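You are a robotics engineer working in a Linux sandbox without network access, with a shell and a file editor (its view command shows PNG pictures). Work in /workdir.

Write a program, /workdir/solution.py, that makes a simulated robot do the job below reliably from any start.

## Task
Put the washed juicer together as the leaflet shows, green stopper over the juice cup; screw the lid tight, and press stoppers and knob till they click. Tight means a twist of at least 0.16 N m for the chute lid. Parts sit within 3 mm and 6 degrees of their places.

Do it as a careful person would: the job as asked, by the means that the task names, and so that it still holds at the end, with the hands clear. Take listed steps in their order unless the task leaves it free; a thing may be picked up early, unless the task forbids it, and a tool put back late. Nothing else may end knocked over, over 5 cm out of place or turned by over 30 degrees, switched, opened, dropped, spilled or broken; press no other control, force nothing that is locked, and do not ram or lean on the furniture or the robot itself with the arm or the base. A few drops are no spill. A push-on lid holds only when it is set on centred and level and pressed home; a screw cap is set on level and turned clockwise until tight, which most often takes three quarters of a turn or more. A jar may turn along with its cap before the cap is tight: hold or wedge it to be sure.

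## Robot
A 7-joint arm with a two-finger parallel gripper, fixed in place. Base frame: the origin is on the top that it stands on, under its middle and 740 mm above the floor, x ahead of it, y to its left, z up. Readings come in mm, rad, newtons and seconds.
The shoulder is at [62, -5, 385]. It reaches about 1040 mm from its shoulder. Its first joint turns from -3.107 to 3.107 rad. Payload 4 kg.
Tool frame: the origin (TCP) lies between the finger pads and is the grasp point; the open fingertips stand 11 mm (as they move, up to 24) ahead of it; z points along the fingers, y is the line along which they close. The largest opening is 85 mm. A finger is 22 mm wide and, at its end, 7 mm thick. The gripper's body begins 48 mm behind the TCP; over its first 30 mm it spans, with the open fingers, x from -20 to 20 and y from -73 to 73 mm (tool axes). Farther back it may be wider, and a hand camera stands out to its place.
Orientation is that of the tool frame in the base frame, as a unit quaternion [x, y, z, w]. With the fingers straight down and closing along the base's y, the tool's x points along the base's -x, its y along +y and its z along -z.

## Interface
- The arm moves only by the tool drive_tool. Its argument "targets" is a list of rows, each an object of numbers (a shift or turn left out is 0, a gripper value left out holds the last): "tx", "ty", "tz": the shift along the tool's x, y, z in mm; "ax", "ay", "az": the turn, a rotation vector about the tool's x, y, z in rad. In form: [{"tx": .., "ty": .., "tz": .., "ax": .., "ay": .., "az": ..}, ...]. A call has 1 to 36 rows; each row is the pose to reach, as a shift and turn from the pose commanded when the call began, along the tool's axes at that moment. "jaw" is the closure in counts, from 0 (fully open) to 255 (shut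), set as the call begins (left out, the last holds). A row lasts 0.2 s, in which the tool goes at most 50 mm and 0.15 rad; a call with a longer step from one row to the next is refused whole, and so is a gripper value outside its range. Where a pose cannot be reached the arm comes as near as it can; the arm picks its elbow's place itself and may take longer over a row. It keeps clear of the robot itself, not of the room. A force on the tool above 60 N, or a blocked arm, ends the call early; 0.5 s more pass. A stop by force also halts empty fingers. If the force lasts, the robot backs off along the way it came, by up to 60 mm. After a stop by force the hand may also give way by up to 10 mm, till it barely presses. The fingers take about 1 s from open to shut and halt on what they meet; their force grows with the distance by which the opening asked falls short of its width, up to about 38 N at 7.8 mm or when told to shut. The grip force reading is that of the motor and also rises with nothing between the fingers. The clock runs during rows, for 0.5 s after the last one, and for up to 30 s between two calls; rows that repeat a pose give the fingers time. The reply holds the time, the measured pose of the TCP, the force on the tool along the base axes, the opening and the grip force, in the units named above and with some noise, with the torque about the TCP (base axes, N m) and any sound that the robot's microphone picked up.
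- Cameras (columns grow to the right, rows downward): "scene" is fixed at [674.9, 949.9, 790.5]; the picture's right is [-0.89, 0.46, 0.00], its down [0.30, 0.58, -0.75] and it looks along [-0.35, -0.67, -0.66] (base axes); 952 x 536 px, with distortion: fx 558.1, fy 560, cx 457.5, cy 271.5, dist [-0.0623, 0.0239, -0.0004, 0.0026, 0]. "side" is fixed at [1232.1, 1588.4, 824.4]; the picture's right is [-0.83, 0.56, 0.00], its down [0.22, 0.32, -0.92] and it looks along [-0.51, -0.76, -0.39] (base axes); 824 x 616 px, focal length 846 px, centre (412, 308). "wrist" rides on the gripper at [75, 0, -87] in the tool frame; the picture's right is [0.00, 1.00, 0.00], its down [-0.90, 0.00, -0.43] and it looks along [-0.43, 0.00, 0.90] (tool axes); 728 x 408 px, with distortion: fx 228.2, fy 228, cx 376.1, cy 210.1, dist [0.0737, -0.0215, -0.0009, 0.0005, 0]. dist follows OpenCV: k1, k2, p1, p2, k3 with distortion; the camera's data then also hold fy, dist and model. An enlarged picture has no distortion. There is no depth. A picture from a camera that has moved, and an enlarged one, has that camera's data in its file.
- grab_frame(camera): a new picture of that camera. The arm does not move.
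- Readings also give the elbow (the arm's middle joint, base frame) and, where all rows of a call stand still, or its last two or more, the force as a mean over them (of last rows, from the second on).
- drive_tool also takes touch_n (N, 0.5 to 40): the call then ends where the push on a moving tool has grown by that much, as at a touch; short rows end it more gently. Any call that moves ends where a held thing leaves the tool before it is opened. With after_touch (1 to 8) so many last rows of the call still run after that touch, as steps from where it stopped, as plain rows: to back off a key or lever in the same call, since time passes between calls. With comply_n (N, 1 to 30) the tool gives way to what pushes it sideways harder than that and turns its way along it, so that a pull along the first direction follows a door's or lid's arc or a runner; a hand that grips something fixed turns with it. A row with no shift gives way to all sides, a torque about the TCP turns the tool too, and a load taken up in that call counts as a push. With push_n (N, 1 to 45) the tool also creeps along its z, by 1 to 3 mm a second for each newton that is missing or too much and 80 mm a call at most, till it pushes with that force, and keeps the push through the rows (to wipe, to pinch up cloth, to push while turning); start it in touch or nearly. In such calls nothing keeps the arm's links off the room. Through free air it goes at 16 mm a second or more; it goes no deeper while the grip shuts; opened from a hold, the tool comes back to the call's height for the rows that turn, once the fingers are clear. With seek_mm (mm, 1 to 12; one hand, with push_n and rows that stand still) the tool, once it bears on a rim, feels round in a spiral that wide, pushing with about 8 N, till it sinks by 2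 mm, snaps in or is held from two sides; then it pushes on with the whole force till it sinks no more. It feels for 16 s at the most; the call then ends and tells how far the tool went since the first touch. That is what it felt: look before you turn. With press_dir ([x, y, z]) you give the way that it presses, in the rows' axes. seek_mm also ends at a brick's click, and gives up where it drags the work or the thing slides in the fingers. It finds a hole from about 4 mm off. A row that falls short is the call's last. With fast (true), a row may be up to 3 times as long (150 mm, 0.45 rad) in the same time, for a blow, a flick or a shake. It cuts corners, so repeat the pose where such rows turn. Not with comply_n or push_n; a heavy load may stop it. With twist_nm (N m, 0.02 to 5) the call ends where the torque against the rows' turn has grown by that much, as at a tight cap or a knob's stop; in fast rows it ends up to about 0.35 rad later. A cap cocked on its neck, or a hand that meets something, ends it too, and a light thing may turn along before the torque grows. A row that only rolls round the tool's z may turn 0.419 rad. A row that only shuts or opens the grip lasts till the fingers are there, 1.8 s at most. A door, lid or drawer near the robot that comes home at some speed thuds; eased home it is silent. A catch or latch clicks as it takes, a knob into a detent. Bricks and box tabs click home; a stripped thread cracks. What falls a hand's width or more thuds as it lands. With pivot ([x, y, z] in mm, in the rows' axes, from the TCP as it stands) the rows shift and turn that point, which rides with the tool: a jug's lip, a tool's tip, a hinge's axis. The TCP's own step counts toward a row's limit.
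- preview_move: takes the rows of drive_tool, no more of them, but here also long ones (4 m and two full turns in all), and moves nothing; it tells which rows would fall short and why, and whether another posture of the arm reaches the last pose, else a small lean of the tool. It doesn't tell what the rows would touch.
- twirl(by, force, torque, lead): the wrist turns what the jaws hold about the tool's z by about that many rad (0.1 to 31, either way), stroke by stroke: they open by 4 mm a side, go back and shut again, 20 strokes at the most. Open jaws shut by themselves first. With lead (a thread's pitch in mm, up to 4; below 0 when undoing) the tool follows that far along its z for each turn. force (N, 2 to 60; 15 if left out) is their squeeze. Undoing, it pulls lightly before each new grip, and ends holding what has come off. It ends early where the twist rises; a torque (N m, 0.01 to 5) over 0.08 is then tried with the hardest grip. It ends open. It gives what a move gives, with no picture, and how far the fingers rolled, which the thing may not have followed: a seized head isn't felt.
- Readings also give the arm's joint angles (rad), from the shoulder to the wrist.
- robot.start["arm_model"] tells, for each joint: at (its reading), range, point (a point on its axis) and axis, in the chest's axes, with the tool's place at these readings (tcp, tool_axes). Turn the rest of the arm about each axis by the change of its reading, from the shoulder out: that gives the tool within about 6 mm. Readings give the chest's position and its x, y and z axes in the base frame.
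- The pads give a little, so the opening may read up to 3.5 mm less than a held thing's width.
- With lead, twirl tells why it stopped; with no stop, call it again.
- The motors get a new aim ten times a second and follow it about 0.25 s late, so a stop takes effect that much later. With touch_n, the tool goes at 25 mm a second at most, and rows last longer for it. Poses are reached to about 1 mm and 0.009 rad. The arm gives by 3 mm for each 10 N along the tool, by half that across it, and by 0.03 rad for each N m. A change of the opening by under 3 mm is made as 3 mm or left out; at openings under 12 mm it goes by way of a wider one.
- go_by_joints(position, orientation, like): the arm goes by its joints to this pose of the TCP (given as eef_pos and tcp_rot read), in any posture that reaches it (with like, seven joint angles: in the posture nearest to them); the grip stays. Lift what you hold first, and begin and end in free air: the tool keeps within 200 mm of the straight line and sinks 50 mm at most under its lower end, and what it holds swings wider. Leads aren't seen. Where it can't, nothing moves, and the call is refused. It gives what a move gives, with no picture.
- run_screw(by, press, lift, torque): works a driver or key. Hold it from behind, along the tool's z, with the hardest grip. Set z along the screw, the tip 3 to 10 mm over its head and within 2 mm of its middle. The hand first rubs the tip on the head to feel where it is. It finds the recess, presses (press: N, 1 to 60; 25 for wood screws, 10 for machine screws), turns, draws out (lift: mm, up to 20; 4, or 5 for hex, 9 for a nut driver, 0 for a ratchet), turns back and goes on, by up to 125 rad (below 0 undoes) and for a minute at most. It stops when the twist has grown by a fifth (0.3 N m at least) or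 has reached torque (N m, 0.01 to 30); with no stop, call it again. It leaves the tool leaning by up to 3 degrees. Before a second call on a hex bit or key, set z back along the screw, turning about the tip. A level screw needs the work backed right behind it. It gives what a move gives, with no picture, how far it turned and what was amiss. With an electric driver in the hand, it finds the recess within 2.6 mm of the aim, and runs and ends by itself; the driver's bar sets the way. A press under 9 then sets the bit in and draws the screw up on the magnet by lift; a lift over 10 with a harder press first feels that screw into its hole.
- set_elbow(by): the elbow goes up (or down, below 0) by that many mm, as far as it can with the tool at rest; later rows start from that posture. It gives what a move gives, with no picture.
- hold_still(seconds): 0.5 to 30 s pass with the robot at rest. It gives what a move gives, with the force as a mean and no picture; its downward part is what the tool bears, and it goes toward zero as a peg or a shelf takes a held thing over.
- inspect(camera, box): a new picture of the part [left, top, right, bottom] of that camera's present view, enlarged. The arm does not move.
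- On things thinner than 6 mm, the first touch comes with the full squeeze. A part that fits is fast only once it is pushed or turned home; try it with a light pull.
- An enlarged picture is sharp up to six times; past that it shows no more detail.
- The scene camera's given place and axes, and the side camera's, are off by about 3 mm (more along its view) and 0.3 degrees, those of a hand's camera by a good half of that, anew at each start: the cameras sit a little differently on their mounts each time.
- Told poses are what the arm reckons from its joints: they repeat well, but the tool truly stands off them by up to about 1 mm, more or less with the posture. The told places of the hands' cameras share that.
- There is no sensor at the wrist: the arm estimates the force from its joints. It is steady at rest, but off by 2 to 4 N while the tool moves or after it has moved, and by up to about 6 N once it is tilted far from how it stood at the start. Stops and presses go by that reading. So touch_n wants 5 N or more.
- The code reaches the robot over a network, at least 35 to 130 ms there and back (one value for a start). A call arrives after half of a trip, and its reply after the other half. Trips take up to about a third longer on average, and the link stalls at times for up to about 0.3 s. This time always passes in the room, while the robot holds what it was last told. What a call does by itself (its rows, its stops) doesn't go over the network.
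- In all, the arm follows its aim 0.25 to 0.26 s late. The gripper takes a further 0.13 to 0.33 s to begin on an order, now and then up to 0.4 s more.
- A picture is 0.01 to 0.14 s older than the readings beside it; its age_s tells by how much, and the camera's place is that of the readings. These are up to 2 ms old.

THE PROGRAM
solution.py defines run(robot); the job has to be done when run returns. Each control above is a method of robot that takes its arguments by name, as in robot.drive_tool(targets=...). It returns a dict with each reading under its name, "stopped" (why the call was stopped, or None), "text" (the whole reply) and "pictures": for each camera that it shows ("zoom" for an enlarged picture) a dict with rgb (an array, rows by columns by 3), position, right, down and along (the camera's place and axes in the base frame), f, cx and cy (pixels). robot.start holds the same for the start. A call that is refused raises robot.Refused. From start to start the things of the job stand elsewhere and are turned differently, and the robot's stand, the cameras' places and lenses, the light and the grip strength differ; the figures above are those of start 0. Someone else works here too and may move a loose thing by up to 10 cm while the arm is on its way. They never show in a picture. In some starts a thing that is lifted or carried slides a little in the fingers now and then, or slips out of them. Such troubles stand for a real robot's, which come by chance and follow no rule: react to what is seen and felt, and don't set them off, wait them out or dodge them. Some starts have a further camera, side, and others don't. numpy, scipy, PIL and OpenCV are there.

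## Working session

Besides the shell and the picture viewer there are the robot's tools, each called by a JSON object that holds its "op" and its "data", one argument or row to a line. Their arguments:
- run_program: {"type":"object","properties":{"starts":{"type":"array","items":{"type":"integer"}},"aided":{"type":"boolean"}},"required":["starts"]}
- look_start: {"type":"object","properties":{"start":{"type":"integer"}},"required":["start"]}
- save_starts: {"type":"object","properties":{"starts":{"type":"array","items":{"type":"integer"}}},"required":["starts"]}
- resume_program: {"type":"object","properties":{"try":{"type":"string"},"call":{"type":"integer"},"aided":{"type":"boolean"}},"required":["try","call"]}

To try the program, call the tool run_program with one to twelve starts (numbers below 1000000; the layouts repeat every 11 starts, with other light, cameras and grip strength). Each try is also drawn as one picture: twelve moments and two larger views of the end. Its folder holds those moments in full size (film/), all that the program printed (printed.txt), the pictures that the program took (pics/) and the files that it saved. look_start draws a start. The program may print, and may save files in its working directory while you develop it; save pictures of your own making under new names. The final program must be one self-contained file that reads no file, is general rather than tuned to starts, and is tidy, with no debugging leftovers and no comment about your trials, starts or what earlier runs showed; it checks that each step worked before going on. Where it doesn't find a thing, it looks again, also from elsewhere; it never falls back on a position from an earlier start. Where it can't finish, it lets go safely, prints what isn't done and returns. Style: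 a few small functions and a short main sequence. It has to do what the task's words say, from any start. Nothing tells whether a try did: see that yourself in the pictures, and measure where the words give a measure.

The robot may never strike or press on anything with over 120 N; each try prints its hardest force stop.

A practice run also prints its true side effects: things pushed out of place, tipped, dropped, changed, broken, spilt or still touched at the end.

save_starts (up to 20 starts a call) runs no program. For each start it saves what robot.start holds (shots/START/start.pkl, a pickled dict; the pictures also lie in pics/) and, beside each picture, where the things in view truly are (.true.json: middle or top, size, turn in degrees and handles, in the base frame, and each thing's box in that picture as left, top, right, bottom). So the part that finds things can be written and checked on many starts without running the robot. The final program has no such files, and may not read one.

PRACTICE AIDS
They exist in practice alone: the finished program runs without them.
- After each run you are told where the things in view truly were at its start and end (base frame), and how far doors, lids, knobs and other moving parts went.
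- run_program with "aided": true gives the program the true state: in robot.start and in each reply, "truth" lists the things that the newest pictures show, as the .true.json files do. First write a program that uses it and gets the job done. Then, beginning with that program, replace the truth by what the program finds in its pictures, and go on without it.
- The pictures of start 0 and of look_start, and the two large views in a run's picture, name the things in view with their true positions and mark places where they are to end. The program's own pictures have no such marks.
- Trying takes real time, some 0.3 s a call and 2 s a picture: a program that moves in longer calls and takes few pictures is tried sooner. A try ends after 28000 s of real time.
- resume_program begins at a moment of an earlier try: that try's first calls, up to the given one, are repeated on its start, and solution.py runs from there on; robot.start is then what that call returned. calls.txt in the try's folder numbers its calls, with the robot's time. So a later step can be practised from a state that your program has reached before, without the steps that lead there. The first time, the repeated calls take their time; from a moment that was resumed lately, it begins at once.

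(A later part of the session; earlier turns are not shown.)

```bash
cd /workdir; cat src/10_geometry.py src/20_shapes.py
```

```text
"""Puts the slow juicer together in the order of its leaflet. Lengths are in mm, angles in rad."""
import re
from contextlib import suppress
from dataclasses import dataclass
from functools import cache, cached_property, reduce
from itertools import accumulate

import cv2
import numpy as np
from scipy import ndimage
from scipy.optimize import least_squares
from scipy.spatial.transform import Rotation

# ---------------------------------------------------------------- poses (4 x 4 matrices, single or stacked)

X, Y, Z = np.eye(3)


class Trouble(Exception):
    """A step did not work out."""


def pose(turn=(0, 0, 0), at=(0, 0, 0)):
    """The pose with this rotation vector and place."""
    turn, at = np.broadcast_arrays(np.asarray(turn, float), np.asarray(at, float))
    result = np.zeros(turn.shape[:-1] + (4, 4))
    result[..., :3, :3] = Rotation.from_rotvec(turn.reshape(-1, 3).copy()).as_matrix().reshape(turn.shape + (3,))
    result[..., :3, 3], result[..., 3, 3] = at, 1
    return result


def about(axis, angle):
    x, y, z = axis
    cross, angle = np.array([[0, -z, y, 0], [z, 0, -x, 0], [-y, x, 0, 0], [0, 0, 0, 0]]), np.asarray(angle)[..., None, None]
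    return np.eye(4) + np.sin(angle) * cross + (1 - np.cos(angle)) * (cross @ cross)


def shift(offset):
    result = np.tile(np.eye(4), np.shape(offset)[:-1] + (1, 1))
    result[..., :3, 3] = offset
    return result


def place_of(frame):
    return frame[..., :3, 3]


def axis_of(frame):
    return frame[..., :3, 2]


def turn_of(frame):
    return Rotation.from_matrix(frame[..., :3, :3]).as_rotvec()


def carry(frame, points):
    """Points given in a frame, in the axes that the frame is given in."""
    return points @ np.swapaxes(frame[..., :3, :3], -1, -2) + (frame[..., None, :3, 3] if frame.ndim > 2 else frame[:3, 3])


def length(vectors):
    return np.sqrt(np.einsum("...i,...i", vectors, vectors))


def unit(vectors):
    return vectors / np.maximum(length(vectors), 1e-9)[..., None]


def angle_between(a, b):
    return np.arccos(np.clip(np.sum(a * b, -1), -1, 1))


def combinations(*values):
    return [grid.ravel() for grid in np.meshgrid(*values, indexing="ij")]


def full_turn(count):
    return np.arange(count) * 2 * np.pi / count


def box_distance(points, low, high):
    outside = np.maximum(np.subtract(low, points), np.subtract(points, high))
    return length(np.maximum(outside, 0)) + np.minimum(reduce(np.maximum, np.moveaxis(outside, -1, 0)), 0)


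inverse = np.linalg.inv


# ---------------------------------------------------------------- shapes

class Lathe:
    """A solid of revolution. Its outline runs out along the bottom and up the outside, as (radius, height) corners.

    A word among the corners names the colour of the faces from there on."""

    def __init__(self, *outline, at=(0, 0)):
        corners, self.colours, colour = [], [], None
        for entry in outline:
            if isinstance(entry, str):
                colour = entry
            else:
                self.colours += [colour] if corners else []
                corners.append(entry)
        self.colours.append(colour)
        self.start = np.array(corners, float)
        self.step = np.roll(self.start, -1, 0) - self.start
        self.normal = unit(self.step[:, ::-1] * [1, -1])
        self.at = np.array([*at, 0.0])
        self.radius, self.top = self.start.max(0)
        self.corners = self.points(np.repeat(self.start, 24, 0), np.tile(full_turn(24), len(self.start)))

    @cached_property
    def depth_map(self):
        """Signed distance to the surface over radius and height, in half millimetres, with 80 mm around it."""
        filled = np.zeros((int(2 * self.top) + 321, int(2 * self.radius) + 161), np.uint8)
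        cv2.fillPoly(filled, [np.round((self.start + [0, 80]) * 2).astype(np.int32)], 1)
        return (ndimage.distance_transform_edt(1 - filled) - ndimage.distance_transform_edt(filled)) / 2

    def distance(self, points):
        x, y, z = np.moveaxis(points - self.at, -1, 0)
        rows, columns = self.depth_map.shape
        return self.depth_map[np.clip(2 * z + 160.5, 0, rows - 1).astype(int), np.minimum(2 * np.hypot(x, y) + 0.5, columns - 1).astype(int)]

    def points(self, outline, angles):
        """The points at these places of the outline and these angles round the axis."""
        return np.c_[outline[:, 0] * np.cos(angles), outline[:, 0] * np.sin(angles), outline[:, 1]] + self.at

    def hides(self, points, eye):
        """Which points the solid hides from an eye."""
        origin, ray = points - self.at, unit(eye - points)
        rise = np.where(abs(self.step[:, 1]) < 0.01, 0.01, self.step[:, 1])
        slope = self.step[:, 0] / rise
        reach, growth = self.start[:, 0] + slope * (origin[:, 2:] - self.start[:, 1]), slope * ray[:, 2:]
        a = np.sum(ray[:, :2] ** 2, 1)[:, None] - growth ** 2 + 1e-12
        b = np.sum(ray[:, :2] * origin[:, :2], 1)[:, None] - reach * growth
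        square = b ** 2 - a * (np.sum(origin[:, :2] ** 2, 1)[:, None] - reach ** 2)
        root = np.sqrt(np.maximum(square, 0))
        runs = np.stack([root - b, -root - b]) / a
        share = (origin[:, 2:] + runs * ray[:, 2:] - self.start[:, 1]) / rise
        return np.any((square > 0) & (runs > 0.5) & (share >= 0) & (share <= 1), (0, 2))

    def rims(self, eye, spacing):
        """Points, tangents and weights along the circles at the corners. Mere creases count less than outlines."""
        counts = np.where(self.start[:, 0] > 0, np.ceil(2 * np.pi * self.start[:, 0] / spacing), 0).astype(int)
        corner = np.repeat(np.arange(len(counts)), counts)
        angles = np.concatenate([full_turn(count) for count in counts if count])
        points = self.points(self.start[corner], angles)
        faces_eye = [np.sum((self.points(self.normal[face], angles) - self.at) * (eye - points), 1) > 0 for face in (corner - 1, corner)]
        painted = np.array(self.colours) != np.roll(self.colours, 1)
        bend = 1 - np.sum(self.normal * np.roll(self.normal, 1, 0), 1)
        weights = np.where((faces_eye[0] != faces_eye[1]) | painted[corner], 1.0, 0.4 * np.minimum(bend[corner], 1))
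        front = faces_eye[0] | faces_eye[1]
        return points[front], np.c_[-np.sin(angles), np.cos(angles), 0 * angles][front], weights[front]

    def limbs(self, eye, spacing):
        """Points, tangents and weights along the lines where the outer faces turn away from an eye."""
        x, y, z = eye - self.at
        cosine = (self.start[:, 0] + self.step[:, 0] / np.maximum(self.step[:, 1], 1e-6) * (z - self.start[:, 1])) / (np.hypot(x, y) + 1e-6)
        counts = np.where((self.step[:, 1] > 2) & (abs(cosine) < 1), np.ceil(length(self.step) / spacing), 0).astype(int)
        face = np.tile(np.repeat(np.arange(len(counts)), counts), 2)
        shares = np.tile(np.concatenate([(np.arange(count) + 0.5) / max(count, 1) for count in counts]), 2)
        angles = np.arctan2(y, x) + np.arccos(cosine[face]) * np.repeat([1, -1], counts.sum())
        points = self.points(self.start[face] + shares[:, None] * self.step[face] + 0.03 * self.normal[face], angles)
        return points, unit(self.points(self.step[face], angles) - self.at), np.ones(len(face))

    def skin(self, spacing):
        """Points spread evenly over the surface, their normals and their colours."""
        areas = 2 * np.pi * (self.start[:, 0] + self.step[:, 0] / 2) * length(self.step)
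        edges = np.r_[0, np.cumsum(areas)]
        marks = np.arange(spacing ** 2 / 2, edges[-1], spacing ** 2)
        face = np.searchsorted(edges, marks) - 1
        angles = np.arange(len(face)) * np.pi * (3 - np.sqrt(5))
        outline = self.start[face] + ((marks - edges[face]) / areas[face])[:, None] * self.step[face]
        return self.points(outline + 0.03 * self.normal[face], angles), self.points(self.normal[face], angles) - self.at, np.array(self.colours)[face]


class Box:
    def __init__(self, low, high):
        self.low, self.high, self.corners = low, high, np.transpose(combinations(*zip(low, high)))

    def distance(self, points):
        return box_distance(points, self.low, self.high)


class Shape:
    """Lathes that stand side by side on one frame; bulk holds further solids that only count as obstacles."""

    def __init__(self, *lathes, bulk=()):
        self.lathes, self.solids = lathes, (*lathes, *bulk)
        self.round = not any(lathe.at.any() for lathe in lathes[1:])
        self.radius, self.height = lathes[0].radius, max(lathe.top for lathe in lathes)
        self.corners = np.vstack([solid.corners for solid in self.solids])
        self.middle = lathes[0].at + Z * self.height / 2
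        self.size = length(self.corners - self.middle).max()

    @cached_property
    def colour(self):
        """The most vivid of its colours."""
        return max(self.lathes[0].colours, key=lambda colour: np.hypot(*COLOURS[colour][0][:2]))

    @cached_property
    def core(self):
        """The part of the shape that is the same all round."""
        return self if self.round else Shape(self.lathes[0])

    def distance(self, points):
        return np.min([solid.distance(points) for solid in self.solids], 0)

    def hides(self, points, eye):
        return np.any([lathe.hides(points, eye) for lathe in self.lathes], 0)

    def edges(self, eye):
        """The points, tangents and weights of the edges that an eye sees, all in the shape's own frame."""
        pieces = [kind(eye, np.sqrt(self.size) * 0.6) for lathe in self.lathes for kind in (lathe.rims, lathe.limbs)]
        points, tangents, weights = (np.concatenate(column) for column in zip(*pieces))
        seen = ~self.hides(points, eye)
        return points[seen], tangents[seen], weights[seen]

    @cached_property
    def skin(self):
        return [np.concatenate(column) for column in zip(*(lathe.skin(np.sqrt(self.radius * self.height) / 4) for lathe in self.lathes))]

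    def patches(self, eye):
        """The points of the surface that an eye sees well, and their colours."""
        points, normals, colours = self.skin
        facing = np.sum(normals * unit(eye - points), 1) > 0.3
        points, colours = points[facing], colours[facing]
        seen = ~self.hides(points, eye)
        return points[seen], colours[seen]


def cup_shape(colour):
    return Shape(Lathe(colour, (0, 0), (27, 0), (28, 1), (29.7, 85), (27.7, 85), (26, 3), (0, 3)))


def stopper_shape(colour):
    return Shape(Lathe(colour, (0, 0), (3.5, 0), (5, 1.5), (5, 12.5), (7, 12.5), (9, 14.5), (9, 25), (7, 27), (0, 27)))


def socket(colour, x):
    return Lathe(colour, (5.1, 22), (9.5, 22), (9.5, 34), (6.8, 34), (5.1, 32.5), at=(x, 0))


def cup_ring(x):
    return Lathe("grey", (28.8, 8), (32.4, 8), (32.4, 12.2), (30.2, 12.2), (28.8, 10.2), at=(x, 0))


BASE = Shape(Lathe("red", (0, 8), (61, 8), (57.3, 110), "black", (57.1, 115.7), "grey", (57.1, 126.5), (54.7, 126.5), (52.7, 123.5),
                   (52.7, 115.7), "black", (5, 115.7), "metal", (5, 146), (2.8, 152), (0, 152)),
             cup_ring(100), cup_ring(-100),
             Lathe("grey", (10.6, 8), (14, 8), (14, 35.7), (12, 35.7), (10.6, 33.8), at=(-122, 55)),
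             Lathe("metal", (0, 8), (4.3, 8), (4.3, 21), (2.9, 23.8), (0, 23.8), at=(122, 55)),
             bulk=[Box((-145, -75, 0), (145, 75, 8))])
STAND = Shape(Lathe("white", (5.5, 0), (10, 0), (10, 10), (7, 10), (5.5, 8.5)))
KNOB = Shape(Lathe("metal", (0, 15), (4.3, 15), (4.3, 1.5), (5.8, 0), (11.9, 0), (12.8, 1), (12.8, 14), (12.3, 14.5), (11.2, 18.7), (0, 18.9)))
BRUSH = Shape(Lathe("white", (0, 0), (8.5, 0), (10, 1.5), (10, 50), (5, 68), "green", (8, 68), (8, 96), (0, 96)))
SIEVE = Shape(Lathe("metal", (0, 0), (21, 0), (21, 2.5), (25.7, 20), "green", (29.8, 20), (29.8, 30), (23.8, 30), (22.9, 29), (22.9, 20),
                    "metal", (18.5, 2), (0, 2)))
DRUM = Shape(Lathe("smoke", (12.2, 0), (51.8, 0), (51.8, 55), (48.9, 55), (48.9, 3), (12.2, 3)), socket("green", 81), socket("yellow", -81),
             bulk=[Box((50, -18, 2), (94, 18, 22)), Box((-94, -18, 2), (-50, 18, 22))])
SEAL = Shape(Lathe("orange", (7.3, 0), (10.2, 0), (11.7, 1.5), (11.7, 18.5), (10.2, 20), (7.3, 20), (5.7, 18.4), (5.7, 1.6)))
WIPER = Shape(Lathe("grey", (39.8, 53), (46.4, 53), (46.4, 64.8), (45.1, 66), (41.5, 66), (39.8, 64.3)),
              Lathe("grey", (39.5, 0), (47.5, 0), (47.5, 7.8), (46.2, 9), (41.4, 9), (39.5, 7.2)),
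              bulk=[Lathe((40, 9), (47.5, 9), (47.5, 52), (40, 52))])
STRAINER = Shape(Lathe("black", (12.7, 0), (37.5, 0), (37.5, 3), "metal", (38, 4), (38, 70), "black", (38.7, 70), (38.7, 79), (36.3, 79),
                       (34.6, 77), (35.8, 3), (12.7, 3)))
AUGER = Shape(Lathe("brown", (0, 20), (7, 20), (7, 0), (29, 0), (32.7, 4), (28, 21), (9.5, 52), (8.9, 53), (8.9, 70.3), (7, 72), (0, 72)))
LID = Shape(Lathe("black", (52.3, 0), (55.5, 0), (55.5, 13), "smoke", (54.3, 13), (54.3, 45), (22.3, 45), (22.3, 85), (20, 85), (20, 112),
                  (17, 112), (17, 42), (52.3, 42)))
HOPPER = Shape(Lathe("red", (20.6, 0), (23.5, 0), (23.5, 17), (47.8, 40), (43.3, 40), (20.6, 18.3)))
PUSHER = Shape(Lathe("black", (0, 0), (13.8, 0), (16, 2.2), (16, 56), (20, 56), (20, 91.5), (17.5, 94), (0, 94)))

SHAPES = {  # large and plain ones first: what has been found can no longer be mistaken for something else
    "base": BASE, "hopper": HOPPER, "lid": LID, "drum": DRUM, "strainer": STRAINER, "pulp cup": cup_shape("black"), "pusher": PUSHER,
    "auger": AUGER, "wiper": WIPER, "sieve": SIEVE, "brush": BRUSH, "seal": SEAL, "green stopper": stopper_shape("green"),
    "yellow stopper": stopper_shape("yellow"), "juice cup": cup_shape("clear"), "stand": STAND, "other stand": STAND, "knob": KNOB}
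```

```bash
cd /workdir; cat src/30_vision.py src/40_arm.py
```

```text
# ---------------------------------------------------------------- pictures

MAT_COLOUR = np.array([135, 153, 165])
COLOURS = {  # the usual log(red / green), log(blue / green) and log(brightness / the mat's), and how much they vary
    "black": ((-0.03, 0.03, -1.2), (0.15, 0.15, 0.45)), "smoke": ((0, -0.03, -0.62), (0.08, 0.08, 0.25)),
    "grey": ((-0.01, 0, -0.2), (0.06, 0.06, 0.5)), "white": ((-0.02, -0.01, 0), (0.06, 0.06, 0.45)),
    "metal": ((-0.04, 0.01, -0.1), (0.09, 0.09, 0.6)), "clear": ((-0.07, 0.03, -0.1), (0.12, 0.12, 0.35)),
    "green": ((-0.4, -0.65, -0.3), (0.2, 0.33, 0.7)), "yellow": ((0.18, -0.9, -0.1), (0.14, 0.35, 0.6)),
    "orange": ((0.52, -0.5, -0.1), (0.18, 0.24, 0.6)), "red": ((1.1, -0.08, -0.4), (0.38, 0.2, 0.6)),
    "brown": ((0.28, -0.25, -0.8), (0.14, 0.17, 0.45))}


def likeness(tones, colours):
    """How much each tone looks like the colour named, from 0 to 1."""
    usual, spread = np.moveaxis(np.array([COLOURS[colour] for colour in colours], np.float32).reshape(-1, 2, 3), 1, 0)
    return np.exp(-0.5 * np.sum(((tones - usual) / spread) ** 2, -1))


class View:
    """A picture without distortion and the pose of its camera. One from the hand's camera also knows the arm."""

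    def __init__(self, picture, arm=None):
        self.rgb, self.f, self.centre = picture["rgb"], picture["f"], np.array([picture["cx"], picture["cy"]]) - 0.5
        if picture.get("dist") is not None:
            lens = np.array([[self.f, 0, picture["cx"]], [0, picture["fy"], picture["cy"]], [0, 0, 1]])
            self.rgb = cv2.undistort(self.rgb, lens, np.asarray(picture["dist"], float))
        axes = np.c_[picture["right"], picture["down"], picture["along"]]
        self.told = pose(Rotation.from_matrix(axes).as_rotvec(), picture["position"])
        self.arm, self.opening = arm, arm and arm.opening
        self.size = np.array(self.rgb.shape[1::-1])

    @property
    def camera(self):
        return self.told @ self.arm.camera_error if self.arm else self.told

    def project(self, points):
        camera = self.camera
        seen = (points - place_of(camera)) @ camera[:3, :3]
        return self.centre + self.f * seen[..., :2] / np.maximum(seen[..., 2:], 1)

    def project_shifted(self, points, offsets, free):
        """The columns and rows of the points for each offset, and whether they lie in the free part of the picture."""
        camera = self.camera
        seen, moves = np.float32((points - place_of(camera)) @ camera[:3, :3]), np.float32(offsets @ camera[:3, :3])
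        x, y, z = (moves[:, None, axis] + seen[:, axis] for axis in range(3))
        zoom = np.float32(self.f) / np.maximum(z, 1)
        x, y = x * zoom + np.float32(self.centre[0]), y * zoom + np.float32(self.centre[1])
        return x, y, lookup(self.unexplained(()) if free is None else free, x, y) > 0.5

    def unexplained(self, things):
        """The picture as ones, with zeros at its border and over these things."""
        free = np.zeros(self.rgb.shape[:2], np.float32)
        free[3:-3, 3:-3] = 1
        for thing in things:
            for solid in thing.shape.solids:
                outline = cv2.convexHull(self.project(carry(thing.frame, solid.corners)).round().astype(np.int32))
                cv2.polylines(cv2.fillConvexPoly(free, outline, 0), [outline], True, 0, 5)
        return free

    def holds(self, pixels, margin=3):
        x, y = np.moveaxis(pixels, -1, 0)
        return (x > margin) & (y > margin) & (x < self.size[0] - 1 - margin) & (y < self.size[1] - 1 - margin)

    def scale(self, point):
        """Pixels per millimetre at a point."""
        return self.f / max((point - place_of(self.camera)) @ axis_of(self.camera), 30)

    def shows(self, points, others):
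        """Which points neither the fingers nor the other things hide."""
        eye = place_of(self.camera)
        centres, radii = finger_spheres(self.opening)
        centres, rays = carry(self.told @ inverse(CAMERA), centres) - eye, unit(points - eye)
        along = rays @ centres.T
        hidden = np.any((np.sum(centres ** 2, 1) - along ** 2 < (radii + 1.5) ** 2) & (along < length(points - eye)[:, None] + 4), 1)
        for thing in others:
            near = length(np.cross(rays, thing.middle - eye)) < thing.shape.size
            if near.any():
                own = inverse(thing.frame)
                hidden[near] |= thing.shape.hides(carry(own, points[near]), carry(own, eye))
        return ~hidden

    def outline(self, thing, others):
        """The thing's visible edge points in its own frame, the edges' normals in the picture, and weights."""
        points, tangents, weights = thing.shape.edges(carry(inverse(thing.frame), place_of(self.camera)))
        placed = carry(thing.frame, points)
        run = self.project(carry(thing.frame, points + tangents)) - self.project(placed)
        weights = weights * np.minimum(length(run) / self.scale(thing.middle), 1)
        seen = self.shows(placed, others)
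        return points[seen], (unit(run)[:, ::-1] * [1, -1])[seen], weights[seen]

    @cached_property
    def smooth(self):
        """The picture with less grain, and with the colour cast taken out."""
        return cv2.GaussianBlur((self.rgb * self.arm.gains).astype(np.float32), (0, 0), 1.2)

    @cached_property
    def tones(self):
        red, green, blue = np.moveaxis(np.log(self.smooth + 8), -1, 0)
        return np.dstack([red - green, blue - green, np.maximum(np.max([red, green, blue], 0) - np.log(np.float32(MAT_COLOUR[2])), -1.4)])

    @cached_property
    def edge_distances(self):
        """The distance to the nearest edge, for eight directions of its normal, one picture below the other."""
        dx, dy = (cv2.Sobel(self.smooth, cv2.CV_32F, *order, scale=8) for order in ((1, 0), (0, 1)))
        edges = cv2.Canny(dx.astype(np.int16), dy.astype(np.int16), 64, 128, L2gradient=True) > 0
        angles = np.arctan2(2 * np.sum(dx * dy, 2), np.sum(dx ** 2 - dy ** 2, 2)) / 2
        return np.vstack([cv2.distanceTransform(np.uint8(~edges | (abs(np.sin(angles - angle)) > 0.4)), cv2.DIST_L2, 3)
                          for angle in full_turn(8) / 2])


def lookup(image, x, y):
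    """The image's values at these columns and rows."""
    x_rows, y_rows = (np.resize(np.float32(values), (x.size // 1024 + 1, 1024)) for values in (x, y))
    values = cv2.remap(image, x_rows, y_rows, cv2.INTER_LINEAR)
    return values.reshape(-1, *image.shape[2:])[:x.size].reshape(x.shape + image.shape[2:])


def sample(image, pixels):
    return lookup(image, pixels[..., 0], pixels[..., 1])


def find_mat(view):
    """The pose and the half sides of the blue mat in a picture of the whole table, or None."""
    red, _, blue = np.moveaxis(cv2.blur(view.rgb, (3, 3)) + 5.0, -1, 0)
    blueness = np.log(blue / red)
    mask = (blueness > np.median(blueness) + 0.2) & (blue > 0.5 * np.median(view.rgb))
    x, y = np.meshgrid(np.arange(-400, 1200, 4.0), np.arange(-1000, 1000, 4.0))
    seen = sample(mask.astype(np.float32), view.project(np.stack([x, y, np.full_like(x, MAT_TOP)], -1))) > 0.5
    seen = ndimage.binary_opening(seen, np.ones((5, 5)))
    labels, count = ndimage.label(ndimage.binary_dilation(seen, iterations=10))
    if not count:
        return None
    inside = seen & (labels == 1 + np.argmax(np.bincount(labels[seen])[1:]))
    middle, sides, angle = cv2.minAreaRect(np.c_[x[inside], y[inside]].astype(np.float32))
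    mat = pose(Z * np.radians(angle + (90 if sides[1] > sides[0] else 0)), (*middle, 0))
    if carry(inverse(mat), SHOULDER)[1] < 0:
        mat = mat @ about(Z, np.pi)
    return mat, np.sort(sides)[::-1] / 2


# ---------------------------------------------------------------- the arm and the hand

SHOULDER, UPPER_ARM, FOREARM, HAND = np.array([60.0, 0.0, 385.0]), 420.9, 314.5, 309.6
JOINT_LOW, JOINT_HIGH = np.array([[-3.0, -0.5, -3.0, 0.3, -3.0, -2.0, -3.0], [3.0, 2.1, 3.0, 2.5, 3.0, 2.0, 3.0]])
JOINT_AXES, JOINT_OFFSETS = np.array([Z, Y, -Z, Y, -Z, Y, -Z]), shift([SHOULDER, 0 * Z, 0 * Z, Z * UPPER_ARM, Z * FOREARM, 0 * Z, 0 * Z])
FLANGE = pose(Z * np.pi, Z * HAND)
POINTING_DOWN = about(Y, np.pi)
CAMERA = pose(at=(75, 0, -87.4)) @ about(Y, -0.445) @ about(Z, np.pi / 2)
FULLY_OPEN = 85.0
POLE = np.array([-15.0, 155.0])


def tip_reach(opening):
    """How far the fingertips stand ahead of the TCP: they swing forward as they close."""
    return 57.15 * np.sqrt(1 - (opening / 114.3 - 0.103) ** 2) - 32.8


def mirrored(spheres):
    spheres = np.vstack([spheres, np.array(spheres) * [1, -1, 1, 1]])
    return spheres[:, :3], spheres[:, 3]


def joined(*spheres):
    return [np.concatenate(column) for column in zip(*spheres)]


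def finger_spheres(opening):
    """Centres and radii of spheres that fill the fingers and their links."""
    side, tip = opening / 2, tip_reach(opening)
    finger = [(x, side + 3.5, tip - back, 3.5) for x in (-7.5, 0, 7.5) for back in (3.5, 10, 17, 25, 34)]
    finger += [(x, side + out, tip - 1, 1) for x in (-10, 0, 10) for out in (1, 6)]
    finger += [(x, side + 9, tip - back, 4.5) for x in (-3.5, 3.5) for back in (10.5, 20, 31)]
    finger += [(x, side + out, tip - back, 10) for x in (-6, 6) for out, back in ((10, 46), (21, 51))]
    finger += [(0, side * share + out, (tip - 51) * share - back, 17) for share, out, back in ((0.6, 35, 36), (0.2, 48, 70))]
    return mirrored(finger)


def hand_spheres(opening):
    """Spheres that fill the whole hand. Those behind the fingers include room to spare."""
    body = [(0, 0, -67, 20), (-42, 0, -100, 27), (55, 0, -115, 18), (0, 0, -275, 58), (0, 0, -HAND, 62)]
    body = np.array(body + [(0, 0, -back, 46) for back in (120, 155, 195, 235)])
    return joined(finger_spheres(opening), mirrored([(0, 18, -80, 23), (85, 8, -100, 26), (58, 22, -152, 30)]), (body[:, :3], body[:, 3]))


def joint_frames(joints):
    links = (offset @ about(axis, angle) for offset, axis, angle in zip(JOINT_OFFSETS, JOINT_AXES, np.moveaxis(joints, -1, 0)))
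    return np.array(list(accumulate(links, np.matmul)))


def tool_pose(joints):
    return joint_frames(joints)[-1] @ FLANGE


def followed(joints, path):
    """The joint angles along a path of tool poses. The arm takes each step with the least motion of its joints."""
    result = []
    for goal in np.repeat(path, 2, 0):
        frames = joint_frames(joints)
        tool, axes = frames[-1] @ FLANGE, np.einsum("nij,nj->ni", frames[:, :3, :3], JOINT_AXES)
        rates = np.c_[np.cross(axes, place_of(tool) - place_of(frames)) / 1000, axes]
        wanted = np.r_[(place_of(goal) - place_of(tool)) / 1000, turn_of(goal @ inverse(tool))]
        joints = joints + rates @ np.linalg.solve(rates.T @ rates + 1e-4 * np.eye(6), wanted)
        result.append(joints)
    return np.array(result[1::2])


def wrist_of(tools):
    """Where the wrist is, seen from the shoulder."""
    return place_of(tools) - axis_of(tools) * HAND - SHOULDER


def ball_joint(turn, sign):
    """The angles about z, y and z that make up a turn; the middle one has the given sign."""
    return (np.arctan2(sign * turn[..., 1, 2], sign * turn[..., 0, 2]), sign * np.arccos(np.clip(turn[..., 2, 2], -1, 1)),
            np.arctan2(sign * turn[..., 2, 1], -sign * turn[..., 2, 0]))


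def postures(tools):
    """Six sets of joint angles for each tool pose: the elbow up or a little to either side, the wrist bent either way."""
    wrist = wrist_of(tools)
    span = length(wrist)
    elbow = np.arccos(np.clip((span ** 2 - UPPER_ARM ** 2 - FOREARM ** 2) / (2 * UPPER_ARM * FOREARM), -1, 1))
    lean = np.arccos(wrist[:, 2] / span) - np.arctan2(FOREARM * np.sin(elbow), UPPER_ARM + FOREARM * np.cos(elbow))
    elbow_up, bend = about(Z, np.arctan2(wrist[:, 1], wrist[:, 0])) @ about(Y, lean), about(Y, elbow)
    options = []
    for swivel in (0, 0.4, -0.4):
        upper = pose(unit(wrist) * swivel) @ elbow_up
        first, second, third = ball_joint(upper, np.where(upper[:, 2, 0] > 0, -1, 1))
        rest = np.swapaxes(upper @ bend, 1, 2) @ tools @ about(Z, np.pi)
        for sign in (1, -1):
            fifth, sixth, seventh = ball_joint(rest, sign)
            options.append(np.c_[first, second, -third, elbow, -fifth, sixth, -seventh])
    return np.array(options)


def straight(start, end, steps):
    """Poses along the straight way from one pose to another, the last one included."""
    shares = np.arange(1, steps + 1)[:, None] / steps
    return shift(shares * (place_of(end) - place_of(start))) @ start @ pose(shares * turn_of(inverse(start) @ end))


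def paced(path, step, turn):
    """A path cut into rows of at most this length and turn, which start and end gently."""
    efforts = np.maximum(length(np.diff(place_of(path), axis=0)) / step, length(turn_of(inverse(path[:-1]) @ path[1:])) / turn)
    marks = np.r_[0, np.cumsum(efforts + 1e-9)]
    strides = np.ones(int(np.ceil(marks[-1] + (1.0 if marks[-1] > 2 else 0))))
    strides[[0, -1]] = 0.5
    positions = np.interp(np.cumsum(strides) / strides.sum() * marks[-1], marks, np.arange(len(path)))
    index = np.minimum(positions.astype(int), len(path) - 2)
    shares = (positions - index)[:, None]
    return (shift(shares * (place_of(path[index + 1]) - place_of(path[index]))) @ path[index]
            @ pose(shares * turn_of(inverse(path[index]) @ path[index + 1])))


class Arm:
    """The robot's calls in terms of poses in the base frame, with the latest readings."""

    def __init__(self, robot):
        self.robot = robot
        self.camera_error, self.gains = np.eye(4), np.ones(3)
        self.load = None  # the thing in the fingers, in the tool's frame
        self.clicks = 0
        self.read(robot.start)

    def read(self, reply):
        self.tool = pose(Rotation.from_quat(reply["tcp_rot"]).as_rotvec(), reply["eef_pos"])
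        self.joints, self.elbow, self.opening = np.array(reply["joint angles"]), np.array(reply["elbow"]), reply["grip_width"]
        self.force, self.torque = np.array(reply["force"]), np.array(reply["torque"])
        self.stopped = reply["stopped"]
        self.clicks += bool(re.search("heard.*(snap|click)", reply["text"]))

    def call(self, control, **arguments):
        try:
            self.read(getattr(self.robot, control)(**arguments))
        except self.robot.Refused as refusal:
            raise Trouble(f"{control} was refused: {refusal}") from None
        if self.load and "left the tool" in (self.stopped or ""):
            self.load = None
            raise Trouble("it slipped out of the fingers")

    @property
    def carried(self):
        """The thing in the fingers, in the base frame."""
        return self.load and Thing(self.load.shape, self.tool @ self.load.frame)

    def load_spheres(self):
        points = self.load.corners[::2] if self.load else np.zeros((0, 3))
        return points, np.full(len(points), 2.0)

    def rows(self, poses):
        steps = inverse(self.tool) @ poses
        return [dict(zip(("tx", "ty", "tz", "ax", "ay", "az"), row.tolist())) for row in np.c_[place_of(steps), turn_of(steps)]]

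    def reaches(self, path):
        try:
            return "fall short" not in self.robot.preview_move(targets=self.rows(path))["text"]
        except self.robot.Refused:
            return False

    def drive(self, poses, **options):
        """Sends the poses as rows, until they end or a call is stopped."""
        for first in range(0, len(poses), 36):
            self.call("drive_tool", targets=self.rows(poses[first:first + 36]), **options)
            if self.stopped:
                break

    def follow(self, path, **options):
        """Goes along a path through free air, briskly if the hand is empty, and comes to rest."""
        poses = paced(path, *((38, 0.12) if self.load else (70, 0.24)))
        self.drive(np.concatenate([poses, poses[-1:]]), fast=not self.load, **options)
        if self.stopped:
            raise Trouble(self.stopped)

    def glide(self, goal, step=25, **options):
        self.drive(paced(np.array([self.tool, goal]), step, 0.1), **options)

    def home_in(self, goal):
        """Goes to a pose nearby as exactly as the arm can."""
        for allowed in (0.5, 0.8, 1.1):
            if self.miss(goal) > allowed:
                self.drive(np.concatenate([paced(np.array([self.tool, goal]), 25, 0.1), goal[None]]))

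    def miss(self, goal):
        """How far the tool is from a pose, counting a turn by what it moves at 60 mm."""
        return length(place_of(goal) - place_of(self.tool)) + 60 * length(turn_of(inverse(self.tool) @ goal))

    def set_jaw(self, opening):
        self.drive(self.tool[None], jaw=jaw_counts(opening))

    def raise_elbow(self):
        """Brings the elbow back over the line from the shoulder to the wrist if it has swung out."""
        if abs(np.cross(unit(wrist_of(self.tool) * [1, 1, 0]), self.elbow - SHOULDER)[2]) > 110:
            self.call("set_elbow", by=200)

    def go_by_joints(self, line):
        """Goes along a straight line of joint angles, in hops short enough to keep to it."""
        hops = int(np.max(abs(line[-1] - line[0]))) + 1
        for joints in np.linspace(line[0], line[-1], hops + 1)[1:]:
            tool = tool_pose(joints)
            self.call("go_by_joints", position=place_of(tool).tolist(), orientation=Rotation.from_matrix(tool[:3, :3]).as_quat().tolist(),
                      like=joints.tolist())
            if self.stopped:
                raise Trouble(self.stopped)

    def stand_clear(self):
        with suppress(Trouble):
            self.follow(np.array([self.tool, raised(self.tool, hand_spheres(self.opening), 400)]))

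    def picture(self, points, zoom=6):
        """An enlarged picture from the hand's camera that holds these points."""
        lens = self.robot.start["pictures"]["wrist"]
        seen = carry(inverse(self.tool @ CAMERA), points)
        pixels = seen[:, :2] / np.maximum(seen[:, 2:], 20) * lens["f"] + [lens["cx"], lens["cy"]]
        frame = np.array(lens["rgb"].shape[1::-1])
        half = frame / 2 * np.clip(np.max(np.ptp(np.clip(pixels, 0, frame), axis=0) / frame), 1 / zoom, 0.9)
        middle = np.clip((np.clip(pixels.min(0), 0, frame) + np.clip(pixels.max(0), 0, frame)) / 2, half, frame - half)
        reply = self.robot.inspect(camera="wrist", box=np.r_[middle - half, middle + half].round().astype(int).tolist())
        return View(reply["pictures"]["zoom"], self)


def jaw_counts(opening):
    return int(np.clip(round(255 * (1 - opening / FULLY_OPEN)), 0, 255))
```

```bash
cd /workdir; cat src/50_world.py src/60_fit.py
```

```text
# ---------------------------------------------------------------- the table and free ways over it

MAT_TOP = 12.0


@dataclass(eq=False)
class Thing:
    shape: Shape
    frame: np.ndarray

    @property
    def middle(self):
        return carry(self.frame, self.shape.middle)

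    @property
    def corners(self):
        return carry(self.frame, self.shape.corners)

    def distance(self, points):
        return self.shape.distance(carry(inverse(self.frame), points))


class Table:
    """What is known of the mat and of the things on and around it. The mat's y points towards the robot."""

    def __init__(self, mat, half):
        self.mat, self.half, self.things, self.fitted = mat, half, {}, []

    def others(self, name):
        return [thing for other, thing in self.things.items() if other != name]

    def levels(self, spot, radius):
        """The heights that the ground has near a spot."""
        outside = box_distance(carry(inverse(self.mat), spot)[:2], -self.half, self.half)
        return np.array([MAT_TOP] * int(outside < radius) + [0.0] * int(outside > -radius))

    def vacant_ground(self, things):
        """A fine grid of places on and around the mat, and which of them these things leave free."""
        x, y = np.meshgrid(*(np.arange(-half - 170, half + 170, 3.0) for half in self.half))
        places = carry(self.mat, np.dstack([x, y, MAT_TOP * ((abs(x) < self.half[0]) & (abs(y) < self.half[1]))]))
        vacant = self.room_distance(places) > 0
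        for thing in things:
            vacant &= length(places[..., :2] - thing.middle[:2]) > thing.shape.radius
        return places, vacant

    def ground_distance(self, points):
        on_mat = carry(inverse(self.mat), points)
        return np.minimum(points[..., 2], box_distance(on_mat, [*-self.half, -50], [*self.half, MAT_TOP]))

    def room_distance(self, points):
        """The distance to the robot's own stand, to the wall, and to the strip behind the mat where the leaflet leans."""
        x, y, z = np.moveaxis(carry(inverse(self.mat), points), -1, 0)
        leaflet = np.maximum(np.maximum(self.half[1] + 25 + 0.35 * z - y, z - 275), 35 - x)
        column = np.maximum(length(points[..., :2] - SHOULDER[:2]) - 55, z - 440)
        pole = length(points[..., :2] - POLE) - 40
        return np.min([leaflet, column, pole, box_distance(points, (-110, -145, 0), (120, 245, 105)), x + self.half[0] + 170], 0)

    def gap(self, points, radii, skip=None):
        """For each group of spheres, how far it stays from everything but the skipped thing."""
        gaps = self.ground_distance(points) - radii
        above = gaps.min(-1) > 0
        points, left = points[above], gaps[above] + radii
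        left, squares = np.minimum(left, self.room_distance(points)), length(points) ** 2
        for thing in self.others(skip):
            near = squares - 2 * points @ thing.middle < (thing.shape.size + radii + 25) ** 2 - thing.middle @ thing.middle
            left[near] = np.minimum(left[near], thing.distance(points[near])) if near.any() else 0
        gaps[above] = left - radii
        return gaps.min(-1)

    def clearance(self, frames, spheres, skip=None):
        """The gap for spheres that ride on each of these frames."""
        return self.gap(carry(frames, spheres[0]), spheres[1], skip)

    def strain(self, joints):
        """What speaks against postures: joints near their ends, a twisted wrist, an elbow swung out, links near things."""
        room = np.minimum(joints - JOINT_LOW, JOINT_HIGH - joints)
        cost, possible = np.full(joints.shape[:-1], np.inf), room.min(-1) > 0
        joints, room = joints[possible], room[possible]
        elbow, wrist = place_of(joint_frames(joints)[3:5])
        links = [elbow + (end - elbow) * share for end, shares in ((SHOULDER, (0, 0.2, 0.4)), (wrist, (0.25, 0.5, 0.75))) for share in shares]
        cramped = np.sum(np.maximum(0, 1 - room / [0.4, 0.3, 0.4, 0.2, 0.4, 0.3, 0.8]) ** 2, 1)
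        swung = abs(np.cross(unit((wrist - SHOULDER) * [1, 1, 0]), elbow - SHOULDER)[:, 2])
        cost[possible] = np.where(self.gap(np.stack(links, 1), 65) > 0, 2 * cramped + swung / 200 + 0.2 * abs(joints[:, 4]), np.inf)
        return cost

    def effort(self, tools, near=None):
        """The postures for tool poses, and what speaks against each, counting the way from the joint angles near."""
        options = postures(tools)
        return options, self.strain(options) + 0.8 * (options[..., 5] < 0) + (0 if near is None else 0.3 * length(options - near))


def within_reach(tools):
    """Tool poses drawn in towards the shoulder, or pushed out from it, as far as the arm's reach demands."""
    wrist = wrist_of(tools)
    level = wrist * [1, 1, 0]
    reach = np.clip(length(level), *(np.sqrt(np.maximum(span ** 2 - wrist[..., 2] ** 2, 120 ** 2)) for span in (265, 718)))
    return shift(unit(level) * reach[..., None] - level) @ tools


def raised(tool, spheres, height):
    """A tool pose lifted till its spheres are above a height."""
    return within_reach(shift(Z * max(0, height - np.min(carry(tool, spheres[0])[:, 2] - spheres[1]))) @ tool)


def route(arm, table, goal, posture, spheres):
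    """The lowest way to a pose and posture that keeps well clear of everything: straight up, across by the joints, straight down.

    Returns how much room it has to spare, its tool poses, and the joint angles of its stretch across."""
    best = -np.inf, None, None
    for height in range(140, 420, 40):
        up, down = (straight(tool, raised(tool, spheres, height), 6) for tool in (arm.tool, goal))
        across = np.linspace(followed(arm.joints, up)[-1], followed(posture, down)[-1], 17)
        path = np.concatenate([arm.tool[None], up, tool_pose(across[1:-1]), down[::-1], goal[None]])
        gaps = table.clearance(path, spheres)
        wanted = [min(gaps[end], 20) - 2 + 0.03 * length(place_of(path) - place_of(path[end])) ** 1.3 for end in (0, -1)]
        spare = np.min(gaps - np.minimum(np.min(wanted, 0), 20) * np.r_[np.full(7, 0.3), np.ones(16), np.full(6, 0.3)])
        spare -= 10 * np.isinf(table.strain(across[4:]).max())
        best = (spare, path, across) if spare > best[0] + 1 else best
        if spare >= 0:
            break
    return best


def best_route(arm, table, goal, spheres, onward):
    """The route to the easiest posture from which the arm can go on along a path."""
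    options, costs = (each[:, 0] for each in table.effort(goal[None], arm.joints))
    best = -np.inf, None, None
    for index in np.argsort(costs)[:np.isfinite(costs).sum()]:
        if best[0] < -3 and np.isfinite(table.strain(followed(options[index], onward)).max()):
            best = max(best, route(arm, table, goal, options[index], spheres), key=lambda found: found[0])
    log('route', round(best[0], 1)) if best[0] < -3 else 0  #dev
    if best[0] < -25:
        raise Trouble("the arm has no free way there")
    return best[1:]


def travel(arm, table, goal, opening=None, onward=()):
    """Takes the hand, with what it holds, to a pose over the things in its way. From there it can go on to the onward poses."""
    spheres = joined(hand_spheres(max(arm.opening, opening or 0)), arm.load_spheres())
    onward, jaw = paced(np.array([goal, goal, *onward]), 35, 0.12), {} if opening is None else {"jaw": jaw_counts(opening)}
    arm.raise_elbow()
    path, across = best_route(arm, table, goal, spheres, onward)
    whole = np.concatenate([path, onward[2::3], onward[-1:]])
    if table.strain(followed(arm.joints, paced(whole, 35, 0.12)))[2:].max(initial=0) < 3.2 and arm.reaches(whole[1:][-36:]):
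        arm.follow(path, **jaw)
    else:
        arm.follow(path[:7], **jaw)
        arm.go_by_joints(across)
        arm.follow(np.concatenate([arm.tool[None], path[-7:]]))
    if arm.miss(goal) > 5:
        arm.follow(np.array([arm.tool, goal]))
    if arm.miss(goal) > 8:
        raise Trouble("the arm does not get there")


def viewpoint(arm, table, target, distance, side=Z, across=None):
    """A tool pose from which the camera looks at a target from about that side, with the fingers out of the way.

    The picture's long side lies along the direction named across, if there is one."""
    azimuth, tilt, roll = combinations(full_turn(12), [0, 0.2, 0.4, 0.6, 0.8], full_turn(16))
    sights = shift(target) @ about(Z, azimuth) @ about(Y, tilt) @ about(Z, roll - azimuth + np.arctan2(*table.mat[1::-1, 0]))
    tools = sights @ shift(Z * distance) @ POINTING_DOWN @ about(X, -0.21) @ inverse(CAMERA)
    cost = table.effort(tools, arm.joints)[1].min(0) + 3 * angle_between(axis_of(sights), unit(side))
    if across is not None:
        cost += 8 * (1 - abs(tools[:, :3, 1] @ across))
    spheres = hand_spheres(FULLY_OPEN)
    cost += np.maximum(0, 25 - table.clearance(tools, spheres))
    cost += np.maximum(0, 130 - np.min(carry(tools, spheres[0])[..., 2] - spheres[1], 1))
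    if not np.isfinite(cost.min()):
        raise Trouble("no place to look from")
    return tools[np.argmin(cost)]

# ---------------------------------------------------------------- fitting shapes to pictures

def edge_offsets(view, pixels, normals, reach):
    """How far along its normal the likeliest edge lies from each pixel, and how clear it is (0 to 1)."""
    steps = np.arange(-np.ceil(2.5 * reach) - 2, np.ceil(2.5 * reach) + 3)
    profiles = sample(view.smooth, pixels[:, None] + steps[:, None] * normals[:, None])
    slopes = length(profiles[:, 2:] - profiles[:, :-2]) / 2
    before, here, after = slopes[:, :-2], slopes[:, 1:-1], slopes[:, 2:]
    clarity = np.where((here > before) & (here >= after), here ** 2 / (here ** 2 + 12), 0)
    best = np.arange(len(pixels)), np.argmax(clarity * np.sqrt(here) * np.exp(-0.5 * (steps[2:-2] / reach) ** 2), 1)
    between = 0.5 * (before - after)[best] / np.minimum((before - 2 * here + after)[best], -1e-6)
    return steps[2:-2][best[1]] + np.clip(between, -0.5, 0.5), clarity[best]


def edge_equations(view, thing, others, pivot, reach):
    """Weighted equations for the turn and shift of a thing about a pivot, and of the camera, that bring its edges onto the picture's."""
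    points, normals, weights = view.outline(thing, others)
    points = carry(thing.frame, points)
    pixels, scale = view.project(points), view.scale(thing.middle)
    reach = max(reach * scale, 1.0)
    offsets, clarity = edge_offsets(view, pixels, normals, reach)
    weights = np.sqrt(view.holds(pixels, 2 + reach) * weights * clarity / (1 + (2 * offsets / reach) ** 2)) / (1.5 + 0.7 * scale)
    seen = carry(inverse(view.camera), points)
    pull = view.f / seen[:, 2:] * np.c_[normals, -np.sum(normals * seen[:, :2], 1) / seen[:, 2]]
    own_pull = pull @ (inverse(view.camera) @ pivot)[:3, :3]
    return np.c_[np.cross(carry(inverse(pivot), points), own_pull), own_pull, -np.cross(seen, pull), -pull, offsets] * weights[:, None]


def refine(thing, views, others, slack, pivot=None, reach=3.0, camera_slack=(0,) * 6):
    """The thing with its edges drawn onto those of the pictures.

    Slack tells how far it may turn about and shift along the pivot's axes; reach, how far off its edges may be."""
    pivot = shift(thing.middle) if pivot is None else pivot
    slack, change, first, arm = np.r_[slack, camera_slack], np.zeros(12), inverse(pivot) @ thing.frame, views[0].arm
    error, views = arm.camera_error, showing(views, thing) or views[:1]
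    for step in np.geomspace(reach, 0.5, 9):
        equations = np.vstack([edge_equations(view, thing, others, pivot @ pose(change[:3], change[3:6]), step) for view in views])
        rates = equations[:, :12] * slack
        change += slack * np.linalg.solve(rates.T @ rates + np.eye(12), rates.T @ equations[:, 12] - change / (slack + 1e-12))
        thing, arm.camera_error = Thing(thing.shape, pivot @ pose(change[:3], change[3:6]) @ first), error @ pose(change[6:9], change[9:])
    return thing


def showing(views, thing):
    return [view for view in views if view.holds(view.project(thing.middle), -0.5 * thing.shape.size * view.scale(thing.middle))]


def tally(view, thing, others, tolerance, offsets, free=None):
    """For each shift of a thing: how much of its edges a picture shows, how much it could show, and the same for its colours."""
    most = 2000 if len(offsets) == 1 else 60
    points, normals, weights = view.outline(thing, others)
    skip = len(points) // most + 1
    x, y, held = view.project_shifted(carry(thing.frame, points[::skip]), offsets, free)
    direction = np.float32(np.round(np.arctan2(normals[::skip, 1], normals[::skip, 0]) / np.pi * 8) % 8)
    misses = lookup(view.edge_distances, x, y + direction * len(view.rgb)) / np.float32(1 + tolerance * view.scale(thing.middle))
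    edges = [(held * np.maximum(0, 1 - misses ** 2)) @ weights[::skip] * skip, held @ weights[::skip] * skip]
    points, colours = thing.shape.patches(carry(inverse(thing.frame), place_of(view.camera)))
    skip = 3 * len(points) // most + 1
    points, colours = carry(thing.frame, points[::skip]), colours[::skip]
    x, y, held = view.project_shifted(points, offsets, free)
    weights = skip * view.shows(points, others) * [1 + 5 * np.hypot(*COLOURS[colour][0][:2]) for colour in colours]
    return np.array(edges + [(held * likeness(lookup(view.tones, x, y), colours)) @ weights, held @ weights])


def rating(tallies):
    """A mark from 0 to 1 for the edges and colours that are borne out; little evidence counts against them."""
    return tallies[0] / (tallies[1] + 10) * np.sqrt(tallies[2] / (tallies[3] + 3))


def agreement(thing, views, others, tolerance=1.5, offsets=np.zeros((1, 3))):
    """How well the pictures bear out a thing when it is shifted by each offset."""
    return rating(sum((tally(view, thing, others, tolerance, offsets) for view in showing(views, thing)), np.zeros((4, len(offsets)))))


def peaks(heat, places, radius, count):
    heat = (heat * (heat == ndimage.maximum_filter(heat, int(radius / 2) + 3))).ravel()
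    best = np.argsort(-heat)[:count]
    return places.reshape(-1, 3)[best[heat[best] > 0.5 * heat.max()]]


def upright_spots(shape, views, others, places, vacant):
    """The places where the pictures look most like the shape standing."""
    tallies = np.zeros((4, *vacant.shape))
    for view in views:
        inside, below = vacant & view.holds(view.project(places + shape.middle), 0), np.r_[place_of(view.camera)[:2], MAT_TOP]
        tallies[:, inside] += tally(view, Thing(shape.core, shift(below)), [], 3, places[inside] - below, view.unexplained(others))
    return peaks(rating(tallies), places, shape.radius, 5)


def coloured_spots(shape, views, others, places, vacant):
    """The places where the pictures show the shape's colour, and edges that cross, which nothing else explains."""
    heat, cover = np.zeros((2, *vacant.shape))
    for view in views:
        free, pixels = view.unexplained(others), view.project(places + Z * min(shape.height / 2, shape.radius))
        window = (int(2 * shape.size * view.f / view.camera[2, 3]) + 1,) * 2
        edges = [cv2.blur(free * (part == 0), window) for part in np.split(view.edge_distances, 8)]
        crossing = np.sqrt(np.maximum(np.max(np.minimum(edges[:4], edges[4:]), 0), 0))
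        heat += view.holds(pixels) * sample(crossing * cv2.blur(free * likeness(view.tones, [shape.colour]), window), pixels)
        cover += view.holds(pixels)
    return peaks(ndimage.gaussian_filter(heat / (cover + 0.5), shape.size / 12) * vacant, places, shape.size, 4)


def turned(core, shape, views):
    """A shape on its core, turned so that the details on its sides match the pictures best."""
    details = [Shape(lathe) for lathe in shape.lathes[1:]]
    frames = core.frame @ about(Z, full_turn(90))
    return Thing(shape, max(frames, key=lambda frame: sum(agreement(Thing(detail, frame), views, [core], 4)[0] for detail in details)))


def lying(shape, views, table, spot):
    """The leaning and lying poses near a spot that match the pictures best, roughly."""
    step, levels = 2 + shape.radius / 20, table.levels(spot, shape.size + 15)
    span = step * np.arange(-np.ceil(4 + shape.size / 12), np.ceil(4 + shape.size / 12) + 1)
    offsets = np.transpose(combinations(span, span, levels - levels[0]))
    azimuth, tilt = combinations(full_turn(24), [0.3, 0.6, 0.9, 1.2, np.pi / 2, 1.85, 2.1])
    found = []
    for turn in [*(about(Z, azimuth) @ about(Y, tilt)), about(Y, np.pi)]:
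        frame = shift(np.r_[(spot - carry(turn, shape.middle))[:2], levels[0] - carry(turn, shape.corners)[:, 2].min()]) @ turn
        scores = agreement(Thing(shape, frame), views, [], step, offsets)
        found.append((scores.max(), Thing(shape, shift(offsets[np.argmax(scores)]) @ frame)))
    return [thing for _, thing in sorted(found, key=lambda entry: -entry[0])[:6]]


def settle(thing, views, others, reach=3.0):
    """A loose thing refined; one that stands stays level on its ground."""
    if axis_of(thing.frame)[2] > 0.9999:
        return refine(thing, views, others, (0, 0, 0.1, 5, 5, 0), reach=reach)
    thing = refine(thing, views, others, (0.2, 0.2, 0.2, 5, 5, 2), reach=reach)
    return Thing(thing.shape, thing.frame @ about(Z, np.arctan2(-thing.frame[2, 1], -thing.frame[2, 0]) * thing.shape.round))


def overlap(thing, other):
    depth = -np.min(other.shape.distance(carry(inverse(other.frame) @ thing.frame, thing.shape.skin[0])))
    return depth > 2 or length(thing.middle - other.middle) < 0.8 * other.shape.radius


def best_of(guesses, views, others):
    things = [settle(thing, views, others) for thing in guesses]
    scored = [(agreement(thing, views, others)[0], thing) for thing in things if not any(overlap(thing, other) for other in others)]
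    return max(scored + [(0, None)], key=lambda entry: entry[0])


def search(name, views, table):
    """How well a thing matches the pictures at best, and in which pose."""
    shape, others = SHAPES[name], table.others(name)
    ground = table.vacant_ground(others)
    best = best_of([Thing(shape.core, shift(spot)) for spot in upright_spots(shape, views, others, *ground)], views, others)
    if not shape.round:
        return best_of([turned(best[1], shape, views)] if best[1] else [], views, others)
    for spot in coloured_spots(shape, views, others, *ground) if best[0] < SURE else ():
        score, thing = best_of(lying(shape, views, table, spot), views, others)
        best = (score, thing) if score > 1.1 * best[0] else best
        if best[0] > SURE:
            break
    return best


SURE = 0.55
```

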